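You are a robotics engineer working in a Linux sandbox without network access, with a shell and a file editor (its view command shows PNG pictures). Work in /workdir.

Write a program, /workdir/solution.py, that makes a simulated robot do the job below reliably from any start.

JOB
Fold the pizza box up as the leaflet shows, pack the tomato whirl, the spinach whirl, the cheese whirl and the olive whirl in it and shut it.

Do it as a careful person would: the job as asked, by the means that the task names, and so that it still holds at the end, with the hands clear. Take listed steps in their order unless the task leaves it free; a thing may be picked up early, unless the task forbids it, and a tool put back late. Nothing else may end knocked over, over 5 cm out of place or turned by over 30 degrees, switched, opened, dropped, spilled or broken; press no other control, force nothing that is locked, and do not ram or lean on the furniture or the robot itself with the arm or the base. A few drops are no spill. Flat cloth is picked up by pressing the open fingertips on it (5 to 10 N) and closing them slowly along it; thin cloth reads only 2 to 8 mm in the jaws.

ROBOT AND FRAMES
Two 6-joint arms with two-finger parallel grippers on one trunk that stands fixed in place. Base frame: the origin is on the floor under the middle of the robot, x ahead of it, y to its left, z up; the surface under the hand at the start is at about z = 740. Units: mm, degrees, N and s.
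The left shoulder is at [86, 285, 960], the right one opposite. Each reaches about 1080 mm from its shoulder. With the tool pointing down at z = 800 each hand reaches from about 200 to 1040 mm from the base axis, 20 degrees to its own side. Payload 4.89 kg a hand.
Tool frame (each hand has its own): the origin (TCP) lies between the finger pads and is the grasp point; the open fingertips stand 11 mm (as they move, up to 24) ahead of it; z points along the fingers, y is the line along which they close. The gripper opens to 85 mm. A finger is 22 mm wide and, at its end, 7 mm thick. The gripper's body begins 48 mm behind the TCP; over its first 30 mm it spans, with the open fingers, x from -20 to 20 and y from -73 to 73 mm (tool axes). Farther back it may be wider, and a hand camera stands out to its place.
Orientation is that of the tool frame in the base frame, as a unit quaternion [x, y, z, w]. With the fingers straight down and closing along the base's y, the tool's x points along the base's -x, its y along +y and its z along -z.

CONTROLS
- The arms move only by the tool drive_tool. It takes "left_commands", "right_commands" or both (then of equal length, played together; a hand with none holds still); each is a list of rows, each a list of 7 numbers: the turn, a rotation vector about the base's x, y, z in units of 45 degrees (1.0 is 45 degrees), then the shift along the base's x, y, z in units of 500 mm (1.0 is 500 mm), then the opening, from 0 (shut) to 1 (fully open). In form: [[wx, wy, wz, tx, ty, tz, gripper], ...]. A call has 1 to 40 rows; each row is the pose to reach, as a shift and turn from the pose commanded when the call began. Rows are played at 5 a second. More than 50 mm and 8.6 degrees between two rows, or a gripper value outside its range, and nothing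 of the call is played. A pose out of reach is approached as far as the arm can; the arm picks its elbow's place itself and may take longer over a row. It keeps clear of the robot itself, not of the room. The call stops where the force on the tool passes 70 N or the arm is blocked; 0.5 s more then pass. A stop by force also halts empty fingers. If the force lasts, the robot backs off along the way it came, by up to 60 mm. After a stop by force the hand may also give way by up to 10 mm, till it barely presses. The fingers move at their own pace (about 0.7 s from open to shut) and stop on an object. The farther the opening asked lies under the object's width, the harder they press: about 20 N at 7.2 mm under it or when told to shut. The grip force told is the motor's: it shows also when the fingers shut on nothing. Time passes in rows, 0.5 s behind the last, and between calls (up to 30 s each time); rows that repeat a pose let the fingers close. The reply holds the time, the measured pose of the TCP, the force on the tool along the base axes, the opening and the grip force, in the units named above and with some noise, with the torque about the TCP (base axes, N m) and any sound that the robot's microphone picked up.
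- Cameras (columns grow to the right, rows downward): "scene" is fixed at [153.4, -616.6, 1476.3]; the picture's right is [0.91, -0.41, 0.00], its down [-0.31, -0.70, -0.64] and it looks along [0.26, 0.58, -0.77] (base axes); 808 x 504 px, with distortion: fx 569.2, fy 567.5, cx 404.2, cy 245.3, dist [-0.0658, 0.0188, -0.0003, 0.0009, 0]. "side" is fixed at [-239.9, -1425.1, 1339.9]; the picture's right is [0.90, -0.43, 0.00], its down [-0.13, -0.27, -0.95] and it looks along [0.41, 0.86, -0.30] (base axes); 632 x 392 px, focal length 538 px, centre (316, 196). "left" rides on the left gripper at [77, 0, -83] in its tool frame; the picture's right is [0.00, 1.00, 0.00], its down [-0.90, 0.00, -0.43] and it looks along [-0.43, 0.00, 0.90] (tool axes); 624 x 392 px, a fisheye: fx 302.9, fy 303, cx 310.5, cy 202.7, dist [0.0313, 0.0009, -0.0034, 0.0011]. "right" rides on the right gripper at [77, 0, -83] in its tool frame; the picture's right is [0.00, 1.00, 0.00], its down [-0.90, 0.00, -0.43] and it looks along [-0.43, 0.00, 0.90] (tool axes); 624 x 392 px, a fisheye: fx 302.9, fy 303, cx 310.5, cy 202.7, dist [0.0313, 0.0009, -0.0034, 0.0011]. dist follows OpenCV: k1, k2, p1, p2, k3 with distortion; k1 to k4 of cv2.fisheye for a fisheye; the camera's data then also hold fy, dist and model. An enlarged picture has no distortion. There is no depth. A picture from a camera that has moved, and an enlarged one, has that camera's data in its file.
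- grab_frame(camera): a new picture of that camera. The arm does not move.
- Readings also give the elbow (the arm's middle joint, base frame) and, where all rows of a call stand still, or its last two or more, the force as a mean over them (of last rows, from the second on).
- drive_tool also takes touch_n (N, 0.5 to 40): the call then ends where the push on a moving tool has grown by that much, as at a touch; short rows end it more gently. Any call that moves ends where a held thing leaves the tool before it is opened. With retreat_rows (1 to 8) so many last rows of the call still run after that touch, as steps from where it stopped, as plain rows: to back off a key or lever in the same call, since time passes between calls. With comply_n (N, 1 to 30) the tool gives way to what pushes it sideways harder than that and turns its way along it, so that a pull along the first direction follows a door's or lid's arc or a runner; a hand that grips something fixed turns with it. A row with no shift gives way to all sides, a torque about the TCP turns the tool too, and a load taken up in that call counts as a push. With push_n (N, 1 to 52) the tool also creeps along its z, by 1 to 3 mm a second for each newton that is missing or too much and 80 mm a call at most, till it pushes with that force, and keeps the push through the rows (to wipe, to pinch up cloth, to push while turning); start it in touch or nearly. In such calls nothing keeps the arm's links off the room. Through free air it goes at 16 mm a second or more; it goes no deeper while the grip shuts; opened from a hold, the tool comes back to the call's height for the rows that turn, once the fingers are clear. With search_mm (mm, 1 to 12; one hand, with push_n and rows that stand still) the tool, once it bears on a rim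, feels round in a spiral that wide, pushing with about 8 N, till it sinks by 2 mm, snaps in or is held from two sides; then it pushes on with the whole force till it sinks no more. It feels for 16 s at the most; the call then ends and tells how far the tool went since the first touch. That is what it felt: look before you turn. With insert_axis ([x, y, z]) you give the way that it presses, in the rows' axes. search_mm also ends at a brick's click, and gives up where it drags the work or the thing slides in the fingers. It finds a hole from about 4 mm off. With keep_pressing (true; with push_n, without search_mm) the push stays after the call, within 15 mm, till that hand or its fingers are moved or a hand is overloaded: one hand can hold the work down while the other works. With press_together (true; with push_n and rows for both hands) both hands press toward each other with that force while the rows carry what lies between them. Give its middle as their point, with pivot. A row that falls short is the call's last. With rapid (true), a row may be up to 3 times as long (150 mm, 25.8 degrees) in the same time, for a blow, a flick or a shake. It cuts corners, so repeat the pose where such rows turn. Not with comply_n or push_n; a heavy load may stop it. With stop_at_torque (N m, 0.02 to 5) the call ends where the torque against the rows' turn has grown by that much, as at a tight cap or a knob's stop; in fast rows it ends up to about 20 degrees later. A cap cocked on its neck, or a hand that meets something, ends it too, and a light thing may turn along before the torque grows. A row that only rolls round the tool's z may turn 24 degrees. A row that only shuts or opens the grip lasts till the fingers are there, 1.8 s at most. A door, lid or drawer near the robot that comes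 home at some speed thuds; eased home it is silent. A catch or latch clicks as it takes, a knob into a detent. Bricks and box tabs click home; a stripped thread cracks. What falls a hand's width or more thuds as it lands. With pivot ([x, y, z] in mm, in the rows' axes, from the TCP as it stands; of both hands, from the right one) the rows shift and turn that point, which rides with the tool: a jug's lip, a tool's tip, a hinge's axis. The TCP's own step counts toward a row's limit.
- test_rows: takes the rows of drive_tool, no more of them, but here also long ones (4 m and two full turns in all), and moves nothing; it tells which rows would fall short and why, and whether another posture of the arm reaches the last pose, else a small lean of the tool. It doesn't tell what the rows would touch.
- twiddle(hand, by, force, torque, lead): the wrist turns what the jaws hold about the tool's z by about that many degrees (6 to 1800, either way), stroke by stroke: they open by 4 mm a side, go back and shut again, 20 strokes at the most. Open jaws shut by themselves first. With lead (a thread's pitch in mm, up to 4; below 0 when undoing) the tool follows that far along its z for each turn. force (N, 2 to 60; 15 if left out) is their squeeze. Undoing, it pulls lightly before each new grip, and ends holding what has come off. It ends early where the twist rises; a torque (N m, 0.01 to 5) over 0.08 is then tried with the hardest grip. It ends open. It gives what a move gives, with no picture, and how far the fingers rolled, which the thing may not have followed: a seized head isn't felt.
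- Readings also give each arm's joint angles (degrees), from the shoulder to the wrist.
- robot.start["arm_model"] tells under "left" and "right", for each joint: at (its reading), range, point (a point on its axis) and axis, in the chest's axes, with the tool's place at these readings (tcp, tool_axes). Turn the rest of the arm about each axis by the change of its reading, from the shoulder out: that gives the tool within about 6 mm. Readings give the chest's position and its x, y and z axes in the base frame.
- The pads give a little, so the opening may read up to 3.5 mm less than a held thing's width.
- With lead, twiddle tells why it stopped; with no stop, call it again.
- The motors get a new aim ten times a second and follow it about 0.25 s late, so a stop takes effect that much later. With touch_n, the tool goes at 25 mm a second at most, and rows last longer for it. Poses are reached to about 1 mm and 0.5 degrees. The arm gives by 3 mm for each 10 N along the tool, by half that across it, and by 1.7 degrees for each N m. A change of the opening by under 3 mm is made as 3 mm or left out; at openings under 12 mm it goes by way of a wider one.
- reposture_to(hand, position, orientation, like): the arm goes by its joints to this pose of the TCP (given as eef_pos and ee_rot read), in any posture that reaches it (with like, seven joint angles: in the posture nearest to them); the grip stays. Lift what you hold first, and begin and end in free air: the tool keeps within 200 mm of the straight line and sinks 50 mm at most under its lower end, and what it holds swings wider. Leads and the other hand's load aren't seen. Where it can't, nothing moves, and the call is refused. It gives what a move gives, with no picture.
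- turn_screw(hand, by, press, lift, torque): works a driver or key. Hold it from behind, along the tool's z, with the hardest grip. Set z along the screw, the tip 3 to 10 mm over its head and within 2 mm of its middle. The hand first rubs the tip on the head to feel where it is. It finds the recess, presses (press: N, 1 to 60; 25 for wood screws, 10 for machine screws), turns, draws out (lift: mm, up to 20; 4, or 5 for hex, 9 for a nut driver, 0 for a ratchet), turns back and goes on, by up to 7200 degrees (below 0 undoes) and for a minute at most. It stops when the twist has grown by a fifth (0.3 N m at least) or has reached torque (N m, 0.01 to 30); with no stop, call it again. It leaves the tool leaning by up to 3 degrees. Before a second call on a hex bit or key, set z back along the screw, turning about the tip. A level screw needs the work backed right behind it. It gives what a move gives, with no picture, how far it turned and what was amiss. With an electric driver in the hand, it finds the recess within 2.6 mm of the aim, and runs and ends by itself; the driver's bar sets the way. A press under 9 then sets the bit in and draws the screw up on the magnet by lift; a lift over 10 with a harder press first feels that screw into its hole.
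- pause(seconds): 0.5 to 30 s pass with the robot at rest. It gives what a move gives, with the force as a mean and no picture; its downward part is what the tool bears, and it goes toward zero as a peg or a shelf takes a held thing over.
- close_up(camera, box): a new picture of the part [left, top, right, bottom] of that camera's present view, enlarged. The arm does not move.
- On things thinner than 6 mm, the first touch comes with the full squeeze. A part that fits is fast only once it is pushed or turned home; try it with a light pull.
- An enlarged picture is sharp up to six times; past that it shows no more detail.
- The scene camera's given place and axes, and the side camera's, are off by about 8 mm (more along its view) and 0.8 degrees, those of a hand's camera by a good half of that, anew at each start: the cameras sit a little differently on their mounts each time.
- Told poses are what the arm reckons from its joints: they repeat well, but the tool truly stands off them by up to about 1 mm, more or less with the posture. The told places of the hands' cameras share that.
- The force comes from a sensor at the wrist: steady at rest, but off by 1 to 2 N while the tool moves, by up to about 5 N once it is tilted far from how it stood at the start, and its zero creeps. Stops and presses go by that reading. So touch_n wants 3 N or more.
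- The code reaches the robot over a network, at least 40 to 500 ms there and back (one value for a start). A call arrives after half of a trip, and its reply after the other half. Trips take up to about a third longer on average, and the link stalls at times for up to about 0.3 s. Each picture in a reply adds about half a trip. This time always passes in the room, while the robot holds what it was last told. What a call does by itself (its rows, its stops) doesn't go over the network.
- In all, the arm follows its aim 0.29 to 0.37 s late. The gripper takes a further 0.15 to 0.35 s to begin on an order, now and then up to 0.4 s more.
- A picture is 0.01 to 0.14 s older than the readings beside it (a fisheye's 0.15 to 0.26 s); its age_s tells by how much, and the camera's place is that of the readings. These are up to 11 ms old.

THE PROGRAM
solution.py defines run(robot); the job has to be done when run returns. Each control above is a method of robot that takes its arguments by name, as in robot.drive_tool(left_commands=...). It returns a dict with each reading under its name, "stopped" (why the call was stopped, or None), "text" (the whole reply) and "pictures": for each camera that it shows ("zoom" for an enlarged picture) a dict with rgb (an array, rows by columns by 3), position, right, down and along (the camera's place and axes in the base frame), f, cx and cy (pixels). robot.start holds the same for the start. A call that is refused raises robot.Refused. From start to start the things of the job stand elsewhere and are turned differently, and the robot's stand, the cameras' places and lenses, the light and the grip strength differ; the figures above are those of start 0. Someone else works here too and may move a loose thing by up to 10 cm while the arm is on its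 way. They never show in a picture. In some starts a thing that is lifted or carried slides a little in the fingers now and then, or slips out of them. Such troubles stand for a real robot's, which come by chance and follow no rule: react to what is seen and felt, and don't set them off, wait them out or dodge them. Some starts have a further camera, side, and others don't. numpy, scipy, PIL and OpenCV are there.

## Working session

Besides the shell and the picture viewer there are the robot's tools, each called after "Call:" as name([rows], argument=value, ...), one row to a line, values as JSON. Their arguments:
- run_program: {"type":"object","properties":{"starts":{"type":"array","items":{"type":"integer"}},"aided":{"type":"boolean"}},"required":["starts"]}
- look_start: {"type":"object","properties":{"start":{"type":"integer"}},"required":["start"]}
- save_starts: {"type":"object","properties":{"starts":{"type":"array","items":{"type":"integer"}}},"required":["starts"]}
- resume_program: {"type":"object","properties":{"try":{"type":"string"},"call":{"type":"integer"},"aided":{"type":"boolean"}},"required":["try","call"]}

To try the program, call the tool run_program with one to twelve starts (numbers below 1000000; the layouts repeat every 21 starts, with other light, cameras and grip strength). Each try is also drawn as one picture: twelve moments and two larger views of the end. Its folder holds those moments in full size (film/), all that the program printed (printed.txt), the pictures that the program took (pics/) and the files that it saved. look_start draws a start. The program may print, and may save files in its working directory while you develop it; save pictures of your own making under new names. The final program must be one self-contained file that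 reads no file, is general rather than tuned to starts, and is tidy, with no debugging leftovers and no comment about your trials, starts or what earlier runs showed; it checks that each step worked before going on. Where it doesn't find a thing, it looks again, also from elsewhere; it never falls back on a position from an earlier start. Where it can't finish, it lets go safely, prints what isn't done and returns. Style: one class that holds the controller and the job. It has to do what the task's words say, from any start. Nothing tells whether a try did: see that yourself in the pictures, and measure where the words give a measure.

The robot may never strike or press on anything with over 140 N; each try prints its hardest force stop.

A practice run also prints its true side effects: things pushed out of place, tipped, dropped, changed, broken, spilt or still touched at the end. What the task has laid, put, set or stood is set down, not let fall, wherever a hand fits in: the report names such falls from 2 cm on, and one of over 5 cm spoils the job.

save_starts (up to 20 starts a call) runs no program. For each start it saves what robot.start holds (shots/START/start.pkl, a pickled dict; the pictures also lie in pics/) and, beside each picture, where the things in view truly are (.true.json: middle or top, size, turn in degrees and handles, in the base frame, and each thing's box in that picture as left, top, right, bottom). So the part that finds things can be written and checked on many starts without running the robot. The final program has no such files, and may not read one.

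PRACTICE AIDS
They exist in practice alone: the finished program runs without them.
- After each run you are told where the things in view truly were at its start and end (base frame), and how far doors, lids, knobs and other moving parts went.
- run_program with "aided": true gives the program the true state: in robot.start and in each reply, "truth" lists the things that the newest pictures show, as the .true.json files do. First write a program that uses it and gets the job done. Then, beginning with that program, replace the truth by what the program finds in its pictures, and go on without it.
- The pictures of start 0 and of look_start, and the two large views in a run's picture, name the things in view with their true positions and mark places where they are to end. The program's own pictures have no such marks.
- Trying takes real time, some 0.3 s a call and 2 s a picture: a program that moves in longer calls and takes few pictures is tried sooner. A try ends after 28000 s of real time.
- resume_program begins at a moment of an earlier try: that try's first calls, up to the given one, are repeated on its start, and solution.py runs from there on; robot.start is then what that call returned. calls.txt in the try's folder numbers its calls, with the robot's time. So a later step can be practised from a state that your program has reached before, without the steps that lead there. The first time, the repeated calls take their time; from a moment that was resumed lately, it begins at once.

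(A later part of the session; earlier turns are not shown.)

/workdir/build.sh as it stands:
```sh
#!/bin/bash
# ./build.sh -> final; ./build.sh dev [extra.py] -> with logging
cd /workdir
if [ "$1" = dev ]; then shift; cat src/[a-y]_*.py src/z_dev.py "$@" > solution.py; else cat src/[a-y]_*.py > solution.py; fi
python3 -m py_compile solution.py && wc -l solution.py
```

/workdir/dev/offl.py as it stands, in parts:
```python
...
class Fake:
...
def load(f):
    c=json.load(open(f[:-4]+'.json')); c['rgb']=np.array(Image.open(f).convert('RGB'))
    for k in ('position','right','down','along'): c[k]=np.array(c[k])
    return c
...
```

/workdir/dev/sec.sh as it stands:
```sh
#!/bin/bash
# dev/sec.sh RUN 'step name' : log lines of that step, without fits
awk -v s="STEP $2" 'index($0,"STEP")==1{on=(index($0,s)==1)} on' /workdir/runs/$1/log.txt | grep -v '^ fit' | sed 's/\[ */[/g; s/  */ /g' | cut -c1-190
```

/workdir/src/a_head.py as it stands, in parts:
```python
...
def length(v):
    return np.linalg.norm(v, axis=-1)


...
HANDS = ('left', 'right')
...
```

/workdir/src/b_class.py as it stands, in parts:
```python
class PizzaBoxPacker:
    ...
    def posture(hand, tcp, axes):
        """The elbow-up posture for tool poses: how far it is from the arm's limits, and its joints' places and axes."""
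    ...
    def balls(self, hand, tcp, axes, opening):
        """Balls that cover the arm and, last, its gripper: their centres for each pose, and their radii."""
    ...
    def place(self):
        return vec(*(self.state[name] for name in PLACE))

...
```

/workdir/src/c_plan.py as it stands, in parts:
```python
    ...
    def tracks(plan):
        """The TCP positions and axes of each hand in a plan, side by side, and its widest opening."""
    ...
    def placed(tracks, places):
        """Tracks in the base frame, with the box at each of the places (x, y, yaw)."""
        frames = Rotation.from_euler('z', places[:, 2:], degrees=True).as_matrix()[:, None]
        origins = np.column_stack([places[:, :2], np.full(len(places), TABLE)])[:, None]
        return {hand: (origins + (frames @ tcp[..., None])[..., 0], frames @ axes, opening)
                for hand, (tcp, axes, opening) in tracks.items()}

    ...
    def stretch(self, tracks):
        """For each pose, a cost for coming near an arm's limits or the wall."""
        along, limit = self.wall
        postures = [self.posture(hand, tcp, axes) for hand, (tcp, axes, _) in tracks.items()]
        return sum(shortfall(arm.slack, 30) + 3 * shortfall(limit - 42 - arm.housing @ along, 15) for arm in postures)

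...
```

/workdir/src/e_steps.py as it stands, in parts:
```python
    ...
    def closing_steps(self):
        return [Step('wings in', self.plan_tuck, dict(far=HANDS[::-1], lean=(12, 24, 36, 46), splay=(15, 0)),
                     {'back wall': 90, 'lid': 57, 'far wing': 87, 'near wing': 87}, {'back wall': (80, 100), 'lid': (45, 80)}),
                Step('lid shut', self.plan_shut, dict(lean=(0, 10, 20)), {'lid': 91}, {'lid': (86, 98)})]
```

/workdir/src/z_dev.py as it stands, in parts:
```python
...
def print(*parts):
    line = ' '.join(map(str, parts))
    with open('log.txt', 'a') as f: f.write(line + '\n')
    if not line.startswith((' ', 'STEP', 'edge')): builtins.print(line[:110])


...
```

```bash
cd /workdir && cat res.sh; cat dev/k10.py; ls dev; ls runs/063_start0; ls runs/063_start0/film; cat dev/offl.py
```

```text
#!/bin/bash
# ./res.sh extra.py RUN:CALL ... : dev build that starts from the noted state of that call; extra.py defines go_on(job)
cd /workdir
extra=$1; shift
python3 - "$@" > /tmp/state.py <<'PY'
import pickle, sys, base64
picked = []
for arg in sys.argv[1:]:
    run, call = arg.split(':'); call = int(call)
    notes = pickle.load(open(f'runs/{run}/notes.pkl', 'rb'))
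    assert call in notes, (run, sorted(notes))
    picked.append({**notes[call], 'call': call})
print(f'''
NOTE = {base64.b64encode(pickle.dumps(picked))!r}
def run(robot):
    import pickle, base64
    def off(n):
        s = robot.start
        if 'right_eef_pos' in s: return sum(length(vec(*s[h + '_eef_pos']) - n['reading'][h + '_eef_pos']) for h in HANDS)
        (h, d), = s['pictures'].items()
        return length(vec(*d['position']) - n['reading'][h + '_eef_pos'] - Rotation.from_quat(n['reading'][h + '_ee_rot']).apply([77, 0, -83]))
    n = min(pickle.loads(base64.b64decode(NOTE)), key=off)
    class Shim:
        Refused = robot.Refused
        start = {{**n['reading'], 'time_s': 0}}
        def __getattr__(self, k): return getattr(robot, k)
    job = Dev(Shim()); job.calls = n['call']
    job.state.update(n['state']); job.white, job.whirls, job.table_edge, job.aimed, job.wall = n['white'], n['whirls'], n['edge'], n['aimed'], n['wall']
    job.stands = {{h: Way(*w) for h, w in n['stands'].items()}}; job.holder, job.hold = n['holder'], n['hold'] and Way(*n['hold'])
    job.truth = list(n['truth'].values()); job.seen_truth = {{}}
    job.steps = {{s.name: s for s in job.folding_steps() + job.closing_steps()}}
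    try:
        go_on(job)
    except Trouble as trouble:
        print('GAVE UP', trouble)
''')
PY
./build.sh dev $extra /tmp/state.py


def go_on(job):
    job.work(job.steps['inner wall'])
b1.py
e1.py
e2.py
e3.py
e4.py
e5.py
e6.py
f1.py
f2.py
f3.py
g1.py
g2.py
g3.py
g4.py
g5.py
g6.py
h1.py
h2.py
h3.py
h4.py
h5.py
k1.py
k10.py
k2.py
k3.py
k4.py
k5.py
k6.py
k7.py
k8.py
k9.py
lib0.py
lib1.py
lib2.py
mont.py
off.py
offl.py
sec.sh
steps.sh
t1.py
t10.py
t11.py
t12.py
t13.py
t14.py
t15.py
t16.py
t17.py
t18.py
t19.py
t2.py
t20.py
t21.py
t22.py
t23.py
t24.py
t25.py
t26.py
t3.py
t4.py
t5.py
t6.py
t7.py
t8.py
t9.py
vtest0.py
w1.py
w2.py
calls.txt
film
film.png
log.txt
notes.pkl
pics
printed.txt
solution.py
00_0s.png
01_43s.png
02_68s.png
03_104s.png
04_134s.png
05_174s.png
06_223s.png
07_283s.png
08_353s.png
09_497s.png
10_617s.png
11_753s.png
import json,glob,sys,pickle,time,os
from PIL import Image
src=''.join(open(f).read() for f in sorted(glob.glob('/workdir/src/[a-y]_*.py')))
exec(compile(src,'src','exec'))
np.set_printoptions(precision=1,suppress=True,linewidth=200)
class Fake:
    def __init__(s,start): s.start=start
def shot(s):
    st=pickle.load(open(f'/workdir/shots/{s}/start.pkl','rb')); return PizzaBoxPacker(Fake(st)),st
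def truth(s):
    T={}
    for f in glob.glob(f'/workdir/shots/{s}/pics/*.true.json'):
        for t in json.load(open(f))['things']: T[t['name']]=t
    return T
def overlay(j,v,scale=1):
    im=cv2.resize(v.data['rgb'],None,fx=scale,fy=scale,interpolation=cv2.INTER_CUBIC).astype(np.float32)
    im=np.clip(im*(200/np.percentile(im,95)),0,255); s=cv2.resize(v.seen,None,fx=scale,fy=scale); im[...,2]+=60*(1-s); im=np.clip(im,0,255).astype(np.uint8)
    P=j.rim_points(j.state); u=j.project(v,P)
    for p in u[1]: cv2.circle(im,tuple(np.round(((p+.5)*scale-.5)).astype(int)),0,(255,255,255),-1)
    face,idx,n,t,ok=j.find_edges(v,P,4); q=u[face,idx]; m=t-dot(q,n)
    for p,o,mm in zip(q,ok,m): cv2.circle(im,tuple(np.round(((p+.5)*scale-.5)).astype(int)),1,(0,255,0) if o and abs(mm)<2.5 else (255,0,0),-1)
    return im
def grid(ims,cols,out='/workdir/m.png'):
    h=max(i.shape[0] for i in ims); w=max(i.shape[1] for i in ims); W=np.zeros((h*((len(ims)+cols-1)//cols),w*cols,3),np.uint8)
    for k,i in enumerate(ims): W[k//cols*h:k//cols*h+i.shape[0],k%cols*w:k%cols*w+i.shape[1]]=i
    Image.fromarray(W).save(out)
def load(f):
    c=json.load(open(f[:-4]+'.json')); c['rgb']=np.array(Image.open(f).convert('RGB'))
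    for k in ('position','right','down','along'): c[k]=np.array(c[k])
    return c
def at_pic(j,cam,c):
    "sets the reading of that hand from its camera's place"
    ax=np.array([c['right'],c['down'],c['along']]).T; M=np.array([[0,1,0],[-.903,0,-.43],[-.43,0,.903]]).T
    R=ax@M.T; p=c['position']-R@[77,0,-83]
    j.reading=dict(j.reading); j.reading[cam+'_eef_pos']=p; j.reading[cam+'_ee_rot']=Rotation.from_matrix(R).as_quat()
def noted(run):
    "yields (call, job, views, truth) for each look of a run"
    notes=pickle.load(open(f'/workdir/runs/{run}/notes.pkl','rb'))
    grabs=[int(l.split()[0]) for l in open(f'/workdir/runs/{run}/calls.txt') if 'grab_frame' in l]
    pics=[f for f in sorted(glob.glob(f'/workdir/runs/{run}/pics/*.png')) if not os.path.basename(f).startswith('000')]
    pics.sort(key=lambda f:int(os.path.basename(f).split('_')[0]))
    by=dict(zip(grabs,pics)); white=first_white(run)
    for call in sorted(notes):
        n=notes[call]; fs=[by[c] for c in (call-1,call) if c in by]
        if not fs: continue
        j=PizzaBoxPacker(Fake(n['reading'])); j.state.update(n['state']); j.white=dict(n.get('white') or white); j.whirls=dict(n['whirls']); j.table_edge=n['edge']
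        j.holder,j.hold=n['holder'],n['hold'] and Way(*n['hold'])
        yield call,j,(lambda j=j,fs=fs:[j.make_view(f.split('_')[-1][:-4],load(f)) for f in fs]),n['truth']
def first_white(run):
    out={}
    for cam in (*HANDS,'scene'):
        f=f'/workdir/runs/{run}/pics/000_{cam}.png'
        if not os.path.exists(f): continue
        rgb=cv2.GaussianBlur(load(f)['rgb'].astype(np.float32),(0,0),.6)+4
        out[cam]=PizzaBoxPacker.colour_cast(rgb[rgb.max(2)>=.3*np.percentile(rgb.max(2),90)])
    return out
```

```bash
cd /workdir && for r in runs/04[6-9]* runs/05* ; do [ -f $r/log.txt ] || continue; grep -q 'STEP wings in' $r/log.txt || continue; echo -n "$(basename $r): "; awk '/^ fit/{last=$0} /^STEP wings in|^STEP lid shut/{print substr(last,1,45) " -> " substr($0,1,80)}' $r/log.txt | sed 's/\[ */[/g; s/  */ /g; s/ err[^>]*>/ >/; s/ fit#[0-9]* //; s/STEP //; s/#[0-9]* //; s/ t[0-9]*$//' | tr '\n' ';'; echo; done
cat > dev/t27.py <<'E'
exec(open('/workdir/dev/offl.py').read())
for run,call in (('063_start0',330),('063_start6',340),('063_start9',336),('063_start10',312),('063_start17',313),('063_start14',317),('063_start12',314),('063_start2',314)):
    n=pickle.load(open(f'/workdir/runs/{run}/notes.pkl','rb'))[call]
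    j=PizzaBoxPacker(Fake(n['reading'])); j.state.update(n['state']); j.wall=n['wall']
    step=j.closing_steps()[0]
    print(run,j.place())
    for picks in product(*step.choices.values()):
        ch=dict(zip(step.choices,picks))
        tr=j.placed(j.tracks(step.planner(j.state,**ch)),j.place()[None])
        b=[j.balls(h,*tr[h]) for h in HANDS]
        d=length(b[0][0][0][:,:,None]-b[1][0][0][:,None])-b[0][1][:,None]-b[1][1]
        k=np.unravel_index(d.argmin(),d.shape)
        sl=[j.posture(h,*tr[h][:2]).slack.min() for h in HANDS]
        if ch['far']=='right' or d.min()>0: print('   ',ch,'gap %.0f'%d.min(),tuple(int(x) for x in k),'slack',np.array(sl),'stretch %.1f'%j.stretch(tr).max())
E
python3 dev/t27.py
```

```text
054_start1: 0.97 [405.8 -55.3 -6.3] > wings in far=right lean=12 splay=15;0.96 [410. -54.6 -3.2] > lid shut lean=0;
054_start15: 0.91 [754.1 -61.9 -0.2] > wings in far=right lean=46 splay=15;0.95 [757.1 -59.3 1.6] > lid shut lean=0;
054_start19: 0.94 [699.8 6.1 4.3] > wings in far=right lean=46 splay=15;0.97 [700.3 9.3 7.3] > lid shut lean=0;
054_start3: 0.97 [648. -55.4 2.4] > wings in far=right lean=12 splay=15;0.95 [647.8 -52.8 3. ] > lid shut lean=0;
054_start7: 0.96 [578.6 -292. -39.9] > wings in far=right lean=12 splay=15;0.98 [581.8 -295.4 -37. ] > lid shut lean=0;
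059_start11: 0.97 [569.3 -304.4 -41.5] > wings in far=right lean=12 splay=15;0.98 [571.7 -303.7 -39.3] > lid shut lean=0;
059_start18: 0.98 [719.3 64. 1.3] > wings in far=right lean=46 splay=15;0.92 [691.6 77.6 8.9] > wings in far=left lean=46 splay=15;0.97 [687.6 78.2 4.5] > lid shut lean=0;
059_start19: 0.97 [700. 0.8 2.6] > wings in far=right lean=36 splay=15;0.97 [700.8 4.4 5.2] > lid shut lean=0;
059_start4: 0.97 [496.7 88.2 7.2] > wings in far=right lean=12 splay=15;0.96 [496.2 91.4 7.8] > lid shut lean=0;
059_start5: 0.97 [496. -54.7 6.7] > wings in far=right lean=12 splay=15;0.96 [499.2 -54.6 9.7] > lid shut lean=0;
059_start8: 0.92 [696.1 67.9 2. ] > wings in far=right lean=46 splay=15;0.97 [697.5 71.1 4.4] > lid shut lean=0;
063_start0 [405.7 -66.6  -8.8]
    {'far': 'right', 'lean': 12, 'splay': 15} gap 8 (0, 25, 1) slack [143.2 202.1] stretch 0.0
    {'far': 'right', 'lean': 12, 'splay': 0} gap 24 (0, 25, 1) slack [181.3 202.1] stretch 0.0
    {'far': 'right', 'lean': 24, 'splay': 15} gap 27 (0, 25, 1) slack [104.4 183.4] stretch 0.0
    {'far': 'right', 'lean': 24, 'splay': 0} gap 36 (0, 25, 1) slack [142.  183.4] stretch 0.0
    {'far': 'right', 'lean': 36, 'splay': 15} gap 47 (0, 23, 1) slack [ 73.2 170.2] stretch 0.0
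    {'far': 'right', 'lean': 36, 'splay': 0} gap 52 (0, 25, 1) slack [108.8 170.2] stretch 0.0
    {'far': 'right', 'lean': 46, 'splay': 15} gap 53 (0, 23, 1) slack [ 54.2 163.8] stretch 0.0
    {'far': 'right', 'lean': 46, 'splay': 0} gap 64 (0, 36, 0) slack [ 86.3 163.8] stretch 0.0
    {'far': 'left', 'lean': 12, 'splay': 15} gap 95 (10, 25, 27) slack [  43.4 -125.1] stretch 801.7
    {'far': 'left', 'lean': 12, 'splay': 0} gap 65 (7, 25, 27) slack [ 43.4 -72.4] stretch 349.7
    {'far': 'left', 'lean': 24, 'splay': 15} gap 108 (6, 25, 22) slack [  89.2 -210. ] stretch 1919.7
    {'far': 'left', 'lean': 24, 'splay': 0} gap 84 (9, 25, 22) slack [  89.2 -115.7] stretch 707.9
    {'far': 'left', 'lean': 36, 'splay': 15} gap 91 (0, 2, 5) slack [ 134.3 -235.7] stretch 2352.9
    {'far': 'left', 'lean': 36, 'splay': 0} gap 99 (16, 25, 22) slack [ 134.3 -140.5] stretch 968.5
    {'far': 'left', 'lean': 46, 'splay': 15} gap 105 (4, 3, 5) slack [ 169.3 -218.1] stretch 2052.2
    {'far': 'left', 'lean': 46, 'splay': 0} gap 117 (7, 25, 22) slack [ 169.3 -139.3] stretch 955.9
063_start6 [594.6 -60.7   5.7]
    {'far': 'right', 'lean': 12, 'splay': 15} gap 12 (0, 31, 5) slack [151.8  80.7] stretch 0.0
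    {'far': 'right', 'lean': 12, 'splay': 0} gap 63 (0, 31, 5) slack [118.2  80.7] stretch 0.0
    {'far': 'right', 'lean': 24, 'splay': 15} gap 71 (0, 31, 5) slack [196.5 106.5] stretch 0.0
    {'far': 'right', 'lean': 24, 'splay': 0} gap 84 (7, 23, 25) slack [166.2 106.5] stretch 0.0
    {'far': 'right', 'lean': 36, 'splay': 15} gap 120 (5, 23, 25) slack [206.4 117.2] stretch 0.0
    {'far': 'right', 'lean': 36, 'splay': 0} gap 99 (5, 23, 25) slack [207.8 117.2] stretch 0.0
    {'far': 'right', 'lean': 46, 'splay': 15} gap 134 (8, 23, 25) slack [189.6 124.3] stretch 0.0
    {'far': 'right', 'lean': 46, 'splay': 0} gap 117 (4, 23, 25) slack [215.4 124.3] stretch 0.0
    {'far': 'left', 'lean': 12, 'splay': 15} gap 95 (7, 25, 27) slack [-73.4 105.3] stretch 356.5
    {'far': 'left', 'lean': 12, 'splay': 0} gap 65 (7, 25, 27) slack [-73.4 173.4] stretch 356.5
    {'far': 'left', 'lean': 24, 'splay': 15} gap 108 (11, 25, 22) slack [-26.9 104. ] stretch 108.0
    {'far': 'left', 'lean': 24, 'splay': 0} gap 84 (11, 25, 22) slack [-26.9 170.7] stretch 108.0
    {'far': 'left', 'lean': 36, 'splay': 15} gap 120 (4, 25, 22) slack [ 17.9 114.9] stretch 4.9
    {'far': 'left', 'lean': 36, 'splay': 0} gap 99 (4, 25, 22) slack [ 17.9 176.5] stretch 4.9
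    {'far': 'left', 'lean': 46, 'splay': 15} gap 134 (4, 25, 22) slack [ 51.5 133.8] stretch 0.0
    {'far': 'left', 'lean': 46, 'splay': 0} gap 117 (4, 25, 22) slack [ 51.5 187.9] stretch 0.0
063_start9 [592.3 -41.7   5.2]
    {'far': 'right', 'lean': 12, 'splay': 15} gap 22 (0, 31, 5) slack [172.6  75.5] stretch 0.0
    {'far': 'right', 'lean': 12, 'splay': 0} gap 65 (9, 27, 25) slack [137.4  75.5] stretch 0.0
    {'far': 'right', 'lean': 24, 'splay': 15} gap 85 (0, 31, 5) slack [216.9 102.9] stretch 0.0
    {'far': 'right', 'lean': 24, 'splay': 0} gap 84 (7, 23, 25) slack [185.2 102.9] stretch 0.0
    {'far': 'right', 'lean': 36, 'splay': 15} gap 120 (7, 23, 25) slack [190.5 122.4] stretch 0.0
    {'far': 'right', 'lean': 36, 'splay': 0} gap 99 (8, 23, 25) slack [223.1 122.4] stretch 0.0
    {'far': 'right', 'lean': 46, 'splay': 15} gap 134 (4, 23, 25) slack [174.2 131.3] stretch 0.0
    {'far': 'right', 'lean': 46, 'splay': 0} gap 117 (15, 23, 25) slack [201.8 131.3] stretch 0.0
    {'far': 'left', 'lean': 12, 'splay': 15} gap 95 (7, 25, 27) slack [-59.6 107.2] stretch 267.6
    {'far': 'left', 'lean': 12, 'splay': 0} gap 65 (12, 25, 27) slack [-59.6 174.1] stretch 267.6
    {'far': 'left', 'lean': 24, 'splay': 15} gap 108 (7, 25, 22) slack [-13.8 101.9] stretch 64.0
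    {'far': 'left', 'lean': 24, 'splay': 0} gap 84 (8, 25, 22) slack [-13.8 167.8] stretch 64.0
    {'far': 'left', 'lean': 36, 'splay': 15} gap 120 (5, 25, 22) slack [ 30.6 108.5] stretch 0.0
    {'far': 'left', 'lean': 36, 'splay': 0} gap 99 (7, 25, 22) slack [ 30.6 169.9] stretch 0.0
    {'far': 'left', 'lean': 46, 'splay': 15} gap 134 (6, 25, 22) slack [ 64.3 123.8] stretch 0.0
    {'far': 'left', 'lean': 46, 'splay': 0} gap 117 (6, 25, 22) slack [ 64.3 178.4] stretch 0.0
063_start10 [594.6 -85.4   4.9]
    {'far': 'right', 'lean': 12, 'splay': 15} gap 10 (0, 31, 5) slack [136.  92.] stretch 0.0
    {'far': 'right', 'lean': 12, 'splay': 0} gap 60 (0, 31, 5) slack [102.5  92. ] stretch 0.0
    {'far': 'right', 'lean': 24, 'splay': 15} gap 65 (0, 31, 4) slack [180.5 113.3] stretch 0.0
    {'far': 'right', 'lean': 24, 'splay': 0} gap 84 (8, 23, 25) slack [150.5 113.3] stretch 0.0
    {'far': 'right', 'lean': 36, 'splay': 15} gap 114 (0, 25, 3) slack [216.6 121.5] stretch 0.0
    {'far': 'right', 'lean': 36, 'splay': 0} gap 99 (6, 23, 25) slack [192.  121.5] stretch 0.0
    {'far': 'right', 'lean': 46, 'splay': 15} gap 124 (0, 25, 2) slack [207.6 127.7] stretch 0.0
    {'far': 'right', 'lean': 46, 'splay': 0} gap 117 (4, 23, 25) slack [218.4 127.7] stretch 0.0
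    {'far': 'left', 'lean': 12, 'splay': 15} gap 95 (4, 25, 27) slack [-87.7  96. ] stretch 461.8
    {'far': 'left', 'lean': 12, 'splay': 0} gap 65 (8, 25, 27) slack [-87.7 164.9] stretch 461.8
    {'far': 'left', 'lean': 24, 'splay': 15} gap 108 (8, 25, 22) slack [-41.   96.9] stretch 168.1
    {'far': 'left', 'lean': 24, 'splay': 0} gap 84 (8, 25, 22) slack [-41.  164.1] stretch 168.1
    {'far': 'left', 'lean': 36, 'splay': 15} gap 120 (4, 25, 22) slack [  3.9 110.3] stretch 22.7
    {'far': 'left', 'lean': 36, 'splay': 0} gap 99 (6, 25, 22) slack [  3.9 171.9] stretch 22.7
    {'far': 'left', 'lean': 46, 'splay': 15} gap 134 (4, 25, 22) slack [ 37.5 131.3] stretch 0.0
    {'far': 'left', 'lean': 46, 'splay': 0} gap 117 (4, 25, 22) slack [ 37.5 185. ] stretch 0.0
063_start17 [ 646.  -128.2    1.8]
    {'far': 'right', 'lean': 12, 'splay': 15} gap -6 (0, 31, 5) slack [84.5 65. ] stretch 0.0
    {'far': 'right', 'lean': 12, 'splay': 0} gap 46 (0, 20, 5) slack [47.1 65. ] stretch 0.0
    {'far': 'right', 'lean': 24, 'splay': 15} gap 50 (0, 31, 5) slack [126.5  80.1] stretch 0.0
    {'far': 'right', 'lean': 24, 'splay': 0} gap 84 (7, 23, 25) slack [92.9 80.1] stretch 0.0
    {'far': 'right', 'lean': 36, 'splay': 15} gap 112 (0, 25, 3) slack [160.2  87.3] stretch 0.0
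    {'far': 'right', 'lean': 36, 'splay': 0} gap 99 (6, 23, 25) slack [132.4  87.3] stretch 0.0
    {'far': 'right', 'lean': 46, 'splay': 15} gap 126 (0, 25, 3) slack [179.3  92.8] stretch 0.0
    {'far': 'right', 'lean': 46, 'splay': 0} gap 117 (7, 23, 25) slack [157.5  92.8] stretch 0.0
    {'far': 'left', 'lean': 12, 'splay': 15} gap 95 (8, 25, 27) slack [-154.3  130.9] stretch 1131.9
    {'far': 'left', 'lean': 12, 'splay': 0} gap 65 (5, 25, 27) slack [-154.3  199.4] stretch 1131.9
    {'far': 'left', 'lean': 24, 'splay': 15} gap 108 (6, 25, 22) slack [-109.4  133.8] stretch 647.6
    {'far': 'left', 'lean': 24, 'splay': 0} gap 84 (6, 25, 22) slack [-109.4  200.3] stretch 647.6
    {'far': 'left', 'lean': 36, 'splay': 15} gap 120 (4, 25, 22) slack [-66.1 148.2] stretch 307.8
    {'far': 'left', 'lean': 36, 'splay': 0} gap 99 (5, 25, 22) slack [-66.1 209.1] stretch 307.8
    {'far': 'left', 'lean': 46, 'splay': 15} gap 134 (4, 25, 22) slack [-33.6 169.1] stretch 134.8
    {'far': 'left', 'lean': 46, 'splay': 0} gap 117 (16, 25, 22) slack [-33.6 221.3] stretch 134.8
063_start14 [595.9 -24.6   4.3]
    {'far': 'right', 'lean': 12, 'splay': 15} gap 32 (0, 31, 5) slack [188.4  66.4] stretch 0.0
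    {'far': 'right', 'lean': 12, 'splay': 0} gap 65 (10, 27, 25) slack [151.1  66.4] stretch 0.0
    {'far': 'right', 'lean': 24, 'splay': 15} gap 99 (0, 31, 5) slack [207.7  95.6] stretch 0.0
    {'far': 'right', 'lean': 24, 'splay': 0} gap 84 (7, 23, 25) slack [198.1  95.6] stretch 0.0
    {'far': 'right', 'lean': 36, 'splay': 15} gap 120 (11, 23, 25) slack [180.9 124.4] stretch 0.0
    {'far': 'right', 'lean': 36, 'splay': 0} gap 99 (8, 23, 25) slack [216.2 124.4] stretch 0.0
    {'far': 'right', 'lean': 46, 'splay': 15} gap 134 (5, 23, 25) slack [165.6 135.1] stretch 0.0
    {'far': 'right', 'lean': 46, 'splay': 0} gap 117 (5, 23, 25) slack [195.9 135.1] stretch 0.0
    {'far': 'left', 'lean': 12, 'splay': 15} gap 95 (9, 25, 27) slack [-52.9 113.9] stretch 229.2
    {'far': 'left', 'lean': 12, 'splay': 0} gap 65 (8, 25, 27) slack [-52.9 179.3] stretch 229.2
    {'far': 'left', 'lean': 24, 'splay': 15} gap 108 (5, 25, 22) slack [ -8.2 104.9] stretch 48.7
    {'far': 'left', 'lean': 24, 'splay': 0} gap 84 (7, 25, 22) slack [ -8.2 169.6] stretch 48.7
    {'far': 'left', 'lean': 36, 'splay': 15} gap 120 (6, 25, 22) slack [ 35.4 107.2] stretch 0.0
    {'far': 'left', 'lean': 36, 'splay': 0} gap 99 (9, 25, 22) slack [ 35.4 168. ] stretch 0.0
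    {'far': 'left', 'lean': 46, 'splay': 15} gap 134 (6, 25, 22) slack [ 68.9 118.7] stretch 0.0
    {'far': 'left', 'lean': 46, 'splay': 0} gap 117 (6, 25, 22) slack [ 68.9 173.4] stretch 0.0
063_start12 [661.6 -31.6   4. ]
    {'far': 'right', 'lean': 12, 'splay': 15} gap 14 (0, 31, 5) slack [146.2  12.3] stretch 10.4
    {'far': 'right', 'lean': 12, 'splay': 0} gap 64 (0, 20, 5) slack [105.4  12.3] stretch 10.4
    {'far': 'right', 'lean': 24, 'splay': 15} gap 83 (0, 21, 5) slack [187.2  39.3] stretch 0.0
    {'far': 'right', 'lean': 24, 'splay': 0} gap 84 (8, 23, 25) slack [150.2  39.3] stretch 0.0
    {'far': 'right', 'lean': 36, 'splay': 15} gap 120 (5, 23, 25) slack [220.   63.7] stretch 0.0
    {'far': 'right', 'lean': 36, 'splay': 0} gap 99 (5, 23, 25) slack [189.2  63.7] stretch 0.0
    {'far': 'right', 'lean': 46, 'splay': 15} gap 134 (4, 23, 25) slack [227.6  73.8] stretch 0.0
    {'far': 'right', 'lean': 46, 'splay': 0} gap 117 (4, 23, 25) slack [214.4  73.8] stretch 0.0
    {'far': 'left', 'lean': 12, 'splay': 15} gap 95 (16, 25, 27) slack [-108.5  176.5] stretch 639.6
    {'far': 'left', 'lean': 12, 'splay': 0} gap 65 (16, 25, 27) slack [-108.5  241.8] stretch 639.6
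    {'far': 'left', 'lean': 24, 'splay': 15} gap 108 (5, 25, 22) slack [-65.6 170.4] stretch 304.7
    {'far': 'left', 'lean': 24, 'splay': 0} gap 84 (6, 25, 22) slack [-65.6 234.3] stretch 304.7
    {'far': 'left', 'lean': 36, 'splay': 15} gap 120 (4, 25, 22) slack [-23.6 174.1] stretch 95.8
    {'far': 'left', 'lean': 36, 'splay': 0} gap 99 (4, 25, 22) slack [-23.6 233.7] stretch 95.8
    {'far': 'left', 'lean': 46, 'splay': 15} gap 134 (8, 25, 22) slack [  8.7 185. ] stretch 15.1
    {'far': 'left', 'lean': 46, 'splay': 0} gap 117 (8, 25, 22) slack [  8.7 238.8] stretch 15.1
063_start2 [697.6  15.5   6.6]
    {'far': 'right', 'lean': 12, 'splay': 15} gap -3 (0, 25, 5) slack [151.2 -43.9] stretch 182.1
    {'far': 'right', 'lean': 12, 'splay': 0} gap -0 (0, 25, 5) slack [108.6 -43.9] stretch 182.1
    {'far': 'right', 'lean': 24, 'splay': 15} gap 65 (0, 25, 5) slack [191.2 -17.5] stretch 75.1
    {'far': 'right', 'lean': 24, 'splay': 0} gap 59 (0, 25, 5) slack [152.4 -17.5] stretch 75.1
    {'far': 'right', 'lean': 36, 'splay': 15} gap 120 (4, 23, 25) slack [223.2   9. ] stretch 14.8
    {'far': 'right', 'lean': 36, 'splay': 0} gap 99 (11, 23, 25) slack [190.7   9. ] stretch 14.8
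    {'far': 'right', 'lean': 46, 'splay': 15} gap 134 (10, 23, 25) slack [232.3  20.7] stretch 2.9
    {'far': 'right', 'lean': 46, 'splay': 0} gap 117 (5, 23, 25) slack [215.7  20.7] stretch 2.9
    {'far': 'left', 'lean': 12, 'splay': 15} gap 95 (4, 25, 27) slack [-111.3  237.6] stretch 666.0
    {'far': 'left', 'lean': 12, 'splay': 0} gap 65 (4, 25, 27) slack [-111.3  221.4] stretch 666.0
    {'far': 'left', 'lean': 24, 'splay': 15} gap 108 (9, 25, 22) slack [-69.5 231.2] stretch 330.0
    {'far': 'left', 'lean': 24, 'splay': 0} gap 84 (9, 25, 22) slack [-69.5 249.5] stretch 330.0
    {'far': 'left', 'lean': 36, 'splay': 15} gap 120 (5, 25, 22) slack [-28.4 233.3] stretch 113.5
    {'far': 'left', 'lean': 36, 'splay': 0} gap 99 (5, 25, 22) slack [-28.4 273.6] stretch 113.5
    {'far': 'left', 'lean': 46, 'splay': 15} gap 134 (6, 25, 22) slack [  3.6 241.8] stretch 23.2
    {'far': 'left', 'lean': 46, 'splay': 0} gap 117 (6, 25, 22) slack [  3.6 288.9] stretch 23.2
```

```bash
cd /workdir && dev/sec.sh 059_start18 'wings in'; for s in 12 20 2 14; do dev/sec.sh 063_start$s 'wings in'; done; dev/sec.sh 063_start20 'lid shut'; grep -A12 'STEP lid shut #324' runs/063_start20/log.txt | grep fit | cut -c1-260; grep -B3 'STEP lid shut #336' runs/063_start20/log.txt | cut -c1-260;  grep -B2 'STEP wings in' runs/059_start18/log.txt | cut -c1-260
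```

```text
STEP wings in #332 far=right lean=46 splay=15 t673
 #336 l [0.7 -0. 0.1] [-1.1 -1.6 4. ] r [0.5 -0.3 0.6] [2.9 -1.7 -2.6] [2.2 1. -0.8]
 #337 l [0.8 0.1 -1.2] [-7.3 -1.3 2.7] r [0.4 -0.8 -0.3] [9.1 -1.7 -2.5] bw=38 fw=88 nfe=90 nw=109 [4.5 -0. -0.1]
 #338 l [1.5 0.1 -0.4] [-5.2 -2.3 4. ] r [-1.1 -0.7 0.4] [6.3 -0.8 -1. ] wt=89 iw=90 lid=34 fw=82 nw=114 [7.9 -3. -2.2]
 #339 l [2.7 0.1 0.4] [-0.9 -1.7 3.7] r [-1.9 -0.1 -0.9] [4. -1.6 -1.5] fw=89 ffe=90 fw=55 nw=67 [31.6 -12.8 -8.3]
 #340 l [-0.3 -0.1 -0.9] [-0.9 -1.9 3.1] r [0.1 -0.9 -0.4] [2.5 -1.1 -2.2] fw=50 nbe=94 [31.9 -12.8 -8.3]
STEP wings in #343 far=left lean=46 splay=15 t700
 #347 l [0.5 -0.3 0. ] [-1.1 -1.3 3.6] r [0.1 -0.2 -0.4] [2. -2.2 -2.9] [0.8 -1.4 -0.6]
 #348 l [0.9 -0.2 0.1] [6.4 -0.5 3.9] r [-0.2 -0.9 0. ] [-5.8 -3. -3. ] ffe=90 fw=108 nw=92 [-8.9 -2. 1.8]
 #349 l [-0.2 -0.5 0.3] [4. -1.4 4.1] r [1.3 -0.3 0.2] [-1.8 -2. -1.6] wt=89 iw=90 lid=42 fw=112 nw=88 [-5.2 -7.9 3.3]
 #350 l [-0.1 -0.4 -0.1] [2.5 -0.8 3.4] r [2. -0.9 0.4] [-1.2 -2.2 -1.3] lid=64 nfe=90 nw=92 [-3.2 -3.6 4.7]
 #351 l [-0.1 -0. -0.1] [-1. -1.2 2.9] r [-0.1 -0.3 -0.6] [1.9 -1.8 -3.1] fw=87 nbe=93 nw=87 [2.1 -1.9 4.1]
STEP wings in #314 far=right lean=24 splay=15 t766
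 #318 l [0. -0.2 0.9] [-0.2 0.4 0. ] r [0.2 0.1 0.2] [1.1 0.3 0.2] [0.1 0.9 -0.1]
 #319 l [0.2 0.7 -0.5] [-7.3 0.5 -0.2] r [0.1 -0.2 0.7] [8. -0.1 -0.4] fw=92 nw=108 [-0.4 0.9 0.8]
 #320 l [0.8 0.9 0.5] [-4.5 0.3 0.6] r [-1.3 -0.5 1. ] [4.7 0.9 1.4] wt=90 lid=33 fw=88 nw=110 [6.6 -7.1 -1.4]
 #321 l [1. 0.7 0.6] [-4.2 1.1 0.3] r [-0.8 -0.5 0.6] [3.7 -0.5 1.4] iw=89 lid=57 ffe=90 nw=105 [3.2 -2.1 -4.2]
 #322 l [-0.2 -0.2 -0.6] [0. 0.7 -1.1] r [0. 0.1 -0.5] [1.1 -0.4 -0.9] fbe=94 fw=87 nw=87 [-1.8 -2.8 -3.9]
STEP wings in #313 far=right lean=24 splay=15 t704
 #317 l [0.2 0.2 0.6] [0.2 0.1 -1.6] r [0.3 -0.2 0.4] [-2.1 1.8 1.1] [1.3 0. -0.2]
 #318 l [1.1 0.1 -0.2] [-6.7 0.5 -1.1] r [-0.3 0.2 -0.1] [5.9 1.2 0.9] fw=96 nw=108 [2.7 -0.2 -0. ]
 #319 l [2.4 0.7 0.9] [-4. -0.2 -0.6] r [-1.3 -0.3 0.4] [1. 0.7 3.6] wt=90 lid=33 fw=87 nw=114 [7.2 -4.3 -2. ]
 #320 l [2.6 0.5 1.2] [-2.9 0.4 -1.8] r [-1.2 -0. 0.5] [1.6 0.7 2.1] iw=89 lid=57 ffe=90 nw=109 [3.5 1.1 -5.2]
 #321 l [0.8 0.3 0.2] [0. 0.6 -1.7] r [-0.3 0. 0.2] [-0.8 1.2 -0.6] fbe=95 nw=87 [-2.5 1.1 -4.5]
STEP wings in #314 far=right lean=46 splay=15 t683
 #318 l [0.3 0.1 0.7] [2.3 -3.2 3.6] r [0.7 0.7 0. ] [-0.4 1. 3.5] [1.2 1.3 -0.5]
 #319 l [0.7 1.1 -0.4] [-2.6 -2.1 3.3] r [-0.2 -0. -0.1] [5.8 -0.1 3. ] fw=90 nw=109 [4.3 1.5 -0.1]
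 #320 l [1.1 0.8 0.7] [-0.7 -3.9 2.8] r [-0.9 0.1 0.6] [3.4 -0.6 4.9] wt=90 iw=89 lid=32 fw=84 nw=113 [7.7 -3.1 -2.5]
 #321 l [0.8 1.2 0.2] [-0.7 -2.9 3.4] r [-0.9 0.9 0.2] [3. 0.4 5.3] lid=60 ffe=90 fw=87 nw=109 [5.1 -2.5 -3.5]
 #322 l [0.1 0.9 -0.1] [2.8 -2.8 2.8] r [0.2 0.5 -0.8] [-0.1 0.6 3.3] fbe=94 nw=87 [-1.6 -2.8 -3.2]
STEP wings in #317 far=right lean=12 splay=15 t651
 #321 l [0.2 0.3 -0.3] [0.7 1.2 0.6] r [0.7 -0.6 -0.4] [0.7 -0.4 0.3] [0.7 -0.4 -0.2]
 #322 l [0.3 0.5 -0.2] [-5.8 0.9 0.3] r [-0.1 -0.3 -0.2] [6.4 0.2 0.6] bw=37 fw=95 nw=102 [0.5 -0.9 0.3]
 #323 l [1.6 0.3 0.6] [-3.5 1.7 1.5] r [-0.7 -1.2 0.7] [4.9 0.1 1.3] wt=90 lid=41 [1.8 -5.4 -0.1]
 #324 l [1.4 0.4 0.4] [-2.9 1.4 0.6] r [-0.7 -0.9 -0.2] [4.2 0.3 1.5] iw=89 lid=68 ffe=90 [1.8 -3.7 -0.5]
 #325 l [0.1 0.9 -0.2] [0.6 1.3 0.4] r [0.8 -1. -0.6] [1.2 -0.3 -1. ] fbe=92 fw=87 nw=87 [-0.2 -3.7 -0.5]
STEP lid shut #324 lean=0 t734
 #328 l [-0. 0.5 -1.7] [0.3 -1.3 5. ] r [0.1 -0. 0.1] [-1.3 1.2 0.7] fs=89 [0.1 -0.1 0.5]
 #329 r [-0.2 -0.2 -0.9] [-1. -0.6 4.2] lid=82 fla=102 ns=89 [-0.4 -0.2 0.1]
 #330 l [0.6 -0.1 0.5] [0.2 -0.1 -1.2] bw=91 fla=96 fs=89 [-0.2 -0.1 0.2]
 #332 r [0.2 -0.3 -2.6] [0.9 1.5 8.7] lid=92 fla=91 [-0. -0.1 0.3]
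 #333 r [0.5 -0.1 0.2] [-1. 1.4 0.2] ffe=90 nfe=90 [0. -0.1 0.3]
STEP lid shut #336 lean=0 t764
 #340 l [-0.3 0.5 -2.3] [-1.3 -0.2 5.9] r [0.1 0.1 0.6] [-0.7 1.2 1. ] ffe=90 nfe=90 [1.1 0.6 0.5]
 #341 r [-0.3 0.2 -1.1] [-0.6 1. 2. ] [1.1 0.6 0.5]
 #342 l [0.4 0.2 0.2] [-0.2 -0.9 -1. ] bw=90 ns=90 [1. 0.7 0.3]
 #344 r [-0.1 -0. -2.7] [-2.5 1.9 10.4] ffe=90 [0.8 0.7 0.3]
 #345 r [0.7 -0.3 -0.1] [-0.6 1.1 0.2] nfe=90 [1.1 0.6 0.5]
The box is folded, packed and shut.
 fit#327 0.86 [651.8 -34.9   9.5] err [-0.2 -0.2  0.2] fw=88/89 wt=89/90 iw=90/89 bw=90/91 lid=57/56 fla=92/91 fs=90/? ffe=84/90 fbe=90/? fw=89/87 ns=88/? nfe=86/90 nbe=92/? nw=86/87 t739
 fit#336 0.96 [652.2 -35.2   9.4] err [ 0.2 -0.6  0.1] fw=90/89 wt=89/90 iw=90/89 bw=89/91 lid=100/92 fla=92/91 fs=92/? ffe=86/90 fbe=90/95 fw=89/? ns=90/? nfe=85/90 nbe=92/94 nw=85/? t764
 fit#339 0.75 [652.8 -34.1   9.5] err [1.  0.7 0.3] fw=92/89 wt=89/90 iw=90/89 bw=89/91 lid=100/92 fla=92/91 fs=92/90 ffe=85/? fbe=90/? fw=89/88 ns=90/90 nfe=84/? nbe=92/? nw=85/88 t769
 fit#339 0.75 [652.8 -34.1   9.5] err [1.  0.7 0.3] fw=92/89 wt=89/90 iw=90/89 bw=89/91 lid=100/92 fla=92/91 fs=92/90 ffe=85/? fbe=90/? fw=89/88 ns=90/90 nfe=84/? nbe=92/? nw=85/88 t769
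  #332 r [ 0.2 -0.3 -2.6] [0.9 1.5 8.7] lid=92 fla=91 [-0.  -0.1  0.3]
  #333 r [ 0.5 -0.1  0.2] [-1.   1.4  0.2] ffe=90 nfe=90 [ 0.  -0.1  0.3]
 fit#336 0.96 [652.2 -35.2   9.4] err [ 0.2 -0.6  0.1] fw=90/89 wt=89/90 iw=90/89 bw=89/91 lid=100/92 fla=92/91 fs=92/? ffe=86/90 fbe=90/95 fw=89/? ns=90/? nfe=85/90 nbe=92/94 nw=85/? t764
STEP lid shut #336 lean=0 t764
 fit#332 0.98 [719.3  64.    1.3] err [ 0.7 -0.4 -0.4] fw=90/89 wt=89/89 iw=90/90 bw=39/40 lid=12/? fla=93/? fs=91/89 ffe=85/90 fbe=94/95 fw=43/? ns=89/89 nfe=85/90 nbe=90/94 nw=56/? t673
 whirls#332 cheese [ 1.4 -2. ] tomato [ 0.4 -2.5] olive [ 0.4 -2.5] spinach [ 0.4 -3. ]
STEP wings in #332 far=right lean=46 splay=15 t673
--
  #340 l [-0.3 -0.1 -0.9] [-0.9 -1.9  3.1] r [ 0.1 -0.9 -0.4] [ 2.5 -1.1 -2.2] fw=50 nbe=94 [ 31.9 -12.8  -8.3]
 fit#343 0.92 [691.6  77.6   8.9] err [ 2.7 -0.5 -0.4] fw=90/89 wt=90/89 iw=90/90 bw=28/? lid=28/14 fla=89/92 fs=93/89 ffe=85/90 fbe=94/? fw=76/? ns=88/89 nfe=84/90 nbe=90/? nw=64/67 t700
STEP wings in #343 far=left lean=46 splay=15 t700
```

```bash
cd /workdir && for r in 054_start1 054_start3 054_start7 059_start11 059_start4 059_start5 059_start19 054_start15 059_start8 063_start13 063_start16; do dev/sec.sh $r 'wings in' | sed 's/ l \[[^]]*\]/ l/; s/ r \[[^]]*\]/ r/; s/ \(wt\|iw\|ffe\|nfe\|fbe\|nbe\)=[0-9]*//g' | sed -n '1p;3,5p'; done; for s in 14 2 20; do grep -E '^STEP (tomato|spinach|cheese|olive)|whirls#' runs/063_start$s/log.txt | sed 's/\[ */[/g; s/  */ /g' | cut -c1-150 | grep -B3 -A3 -E 'STEP (spinach|olive)' | head -24; echo; done
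```

```text
STEP wings in #329 far=right lean=12 splay=15 t738
 #334 l [-6.6 -0.4 1. ] r [7.8 -0.3 2. ] fw=95 nw=105 [3. 1. -0.5]
 #335 l [-4.4 -0.6 2.1] r [4.3 0.5 2.6] lid=38 fw=88 nw=111 [4. -6.1 -1.9]
 #336 l [-4.9 -0.5 1.5] r [4.2 0.1 2.9] lid=61 fw=92 nw=106 [1.7 -0.8 -3.7]
STEP wings in #303 far=right lean=12 splay=15 t712
 #308 l [-8. -0.1 -0.5] r [5.6 0.6 0.4] fw=95 nw=104 [0.1 1.7 0.6]
 #309 l [-5.2 0.3 0.3] r [4.2 0. 0.9] lid=41 [2.5 -6.9 -0.4]
 #310 l [-4.9 1.2 0.3] r [2.8 -0. 1.3] lid=65 [2.1 -2.3 -0.8]
STEP wings in #312 far=right lean=12 splay=15 t747
 #317 l [-5.6 -0.3 0.1] r [6.3 0.2 0.4] fw=97 nw=102 [3.9 -3.9 -1.2]
 #318 l [-3.1 -1. 0.5] r [3. 0.8 2. ] lid=36 fw=89 nw=108 [1.8 -6.7 -2.1]
 #319 l [-4. -0.8 -0.3] r [3.1 0.9 2.3] lid=58 fw=92 nw=104 [1.8 -1.7 -4.1]
STEP wings in #324 far=right lean=12 splay=15 t708
 #329 l [-6.3 1.9 0.4] r [7. -1.4 0.1] fw=97 nw=103 [2.4 -1. -0.5]
 #330 l [-4.4 1.7 1.2] r [3.8 -0.1 2.3] lid=34 fw=92 nw=107 [0.1 -5.8 -1.2]
 #331 l [-4.5 0.6 1.5] r [3.5 -1.1 0.4] lid=60 nw=105 [1.1 -2.8 -2.2]
STEP wings in #350 far=right lean=12 splay=15 t697
 #355 l [-5.7 0. 0. ] r [6.4 -0.8 0.9] fw=97 nw=102 [0.4 0.5 0.2]
 #356 l [-3.8 1. 0.1] r [4.9 -0.6 1.8] lid=40 [2.3 -6.9 -0.2]
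 #357 l [-2.9 1.6 0.1] r [4. -1. 1.5] lid=66 [1.3 -4.5 -0.6]
STEP wings in #340 far=right lean=12 splay=15 t731
 #345 l [-6.8 -1.3 0.3] r [5.2 0.2 0.2] fw=94 nw=104 [5. 1.5 -0.9]
 #346 l [-4.6 -1.1 -0.2] r [1.6 0.1 1.4] lid=36 fw=88 nw=109 [5.4 -2.4 -2.3]
 #347 l [-4.8 -1.9 0.1] r [1.8 -0.5 1.6] lid=61 nw=106 [2.4 0.6 -3.7]
STEP wings in #331 far=right lean=36 splay=15 t684
 #336 l [-4. 0.2 1. ] r [6. -4.2 -0.5] fw=92 nw=106 [3.8 0.5 -0.3]
 #337 l [-1.5 -1.9 -0.5] r [3.4 -3.8 1.9] lid=31 fw=86 nw=111 [7. -4.7 -1.7]
 #338 l [-2.6 -0.7 0.1] r [2.7 -3.6 2.6] lid=59 nw=108 [4.7 -2.7 -3.2]
STEP wings in #288 far=right lean=46 splay=15 t764
 #293 l [-5.2 3.4 0.5] r [6. 1.6 -1.4] fw=90 nw=108 [2.7 -0.4 0. ]
 #294 l [-2.9 3.2 1.1] r [3.5 0.7 0.4] lid=33 fw=86 [6.1 -3.8 -1.6]
 #295 l [-2. 2.6 -0.2] r [3.6 0.6 1.4] lid=60 [4.8 -2.8 -2.3]
STEP wings in #338 far=right lean=46 splay=15 t782
 #343 l [-5.2 -0. 2.4] r [7.4 -0.8 4.7] fw=93 nw=109 [2.2 0.4 0.8]
 #344 l [-3. 0. 3.4] r [4.4 -0.6 6. ] lid=33 fw=89 [6.5 -4.7 -1.3]
 #345 l [-2.9 -0.2 2.6] r [4.3 -1.2 7. ] lid=60 [4.9 -2.7 -2.7]
STEP wings in #297 far=right lean=46 splay=15 t651
 #302 l [-4.9 1.6 1.2] r [4.1 1.6 -0.5] bw=38 fw=92 nw=108 [3.9 -0.3 -0.2]
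 #303 l [-3.1 0.8 1.3] r [1.5 1.2 1.7] lid=31 fw=87 [6.3 -4.5 -1.6]
 #304 l [-1.8 0.9 1.6] r [1. 1.2 2.1] lid=59 [4.9 -3.5 -2.3]
STEP wings in #315 far=right lean=46 splay=15 t665
 #320 l [-5. 1.3 0.1] r [4.1 0.1 -3. ] fw=91 nw=109 [5.6 -0.8 -0.7]
 #321 l [-2.1 1. 2.8] r [0.1 1.3 -2.9] lid=32 fw=82 nw=114 [8. -4.7 -2.9]
 #322 l [-2.4 0.7 2. ] r [0.5 0.5 -3.2] fw=89 lid=58 fw=87 nw=108 [4.1 -3.4 -4.8]
STEP tomato #233 hand=left azimuth=180 lean=0 turned=45 t522
 whirls#237 spinach [-2.2 0.3] tomato [-0.2 -1.2] olive [-1.7 0.8]
 whirls#254 spinach [0.8 -18.1] olive [-1.7 -1.1] tomato [0.3 -2.6]
STEP spinach #254 hand=left azimuth=160 lean=0 turned=45 t558
 whirls#257 spinach [-1.3 -0. ]
STEP spinach #257 hand=left azimuth=180 lean=0 turned=45 t563
 whirls#260 spinach [-0.6 -0.2] cheese [-5.1 -4.7]
 whirls#277 olive [-0.5 -0.6] tomato [1.5 -2.1] spinach [-0.5 -1.1]
STEP cheese #277 hand=left azimuth=180 lean=0 turned=45 t592
 whirls#280 cheese [-0.5 0. ] olive [-1.5 -1. ]
 whirls#297 olive [-1.3 -1.8] tomato [0.7 -1.8] cheese [1.2 -1.3] spinach [0.2 -2.3]
STEP olive #297 hand=left azimuth=180 lean=0 turned=45 t622
 whirls#300 olive [-2.1 -1.2]
 whirls#317 tomato [1.7 -1.6] cheese [2.2 -1.1] olive [0.7 -1.6] spinach [1.2 -2.1]

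STEP tomato #225 hand=left azimuth=180 lean=0 turned=45 t534
 whirls#229 spinach [2.4 -0. ] tomato [0.4 -0. ] olive [-1.1 -0. ]
 whirls#246 tomato [1.5 -0.7] olive [1. -0.2]
STEP spinach #246 hand=left azimuth=180 lean=0 turned=45 t574
 whirls#249 cheese [0.4 0.9] spinach [0.4 0.4]
STEP spinach #249 hand=left azimuth=120 lean=0 turned=45 t580
 whirls#252 cheese [-1. -0.3] spinach [0.5 -0.8]
 whirls#269 tomato [0.4 -0.6] olive [-0.1 -0.1] spinach [1.4 -1.6]
STEP cheese #269 hand=left azimuth=180 lean=0 turned=45 t612
 whirls#272 olive [2.3 -1.8] cheese [0.8 -0.3]
 whirls#294 cheese [1.2 0. ] tomato [1.7 -1.5] olive [-0.3 0.5] spinach [1.2 -1. ]
STEP olive #294 hand=left azimuth=180 lean=0 turned=45 t651
 whirls#297 olive [-1. -0.8]
 whirls#314 cheese [2.2 -1. ] tomato [1.2 -1. ] olive [-0.3 -0.5] spinach [0.7 -2. ]

STEP tomato #227 hand=left azimuth=180 lean=5 turned=45 t554
 whirls#231 spinach [-0.7 -1.2] tomato [0.3 -1.2] olive [-0.7 -2.2]
 whirls#248 olive [14.6 4.1] tomato [1.6 -2.4]
STEP spinach #248 hand=left azimuth=180 lean=0 turned=45 t596
 whirls#251 spinach [1.4 -2. ] cheese [4.9 -0. ]
 whirls#268 olive [15.2 8.6] tomato [2.2 -2.4] spinach [0.2 -2.9]
STEP cheese #268 hand=left azimuth=180 lean=0 turned=45 t630
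 whirls#271 olive [2.6 -2.3] cheese [0.1 -0.8]
 whirls#288 olive [14.4 6.8] cheese [0.4 -1.7] tomato [1.4 -2.7] spinach [-0.6 -3.2]
STEP olive #288 hand=left azimuth=180 lean=0 turned=45 t664
 whirls#291 olive [-1.5 -1.4]
STEP olive #291 hand=left azimuth=180 lean=0 turned=45 t670
 whirls#294 olive [-1.1 -1.1]
 whirls#313 cheese [1.6 -2.7] tomato [1.1 -2.2] olive [-0.4 -1.7] spinach [0.6 -2.7]
```

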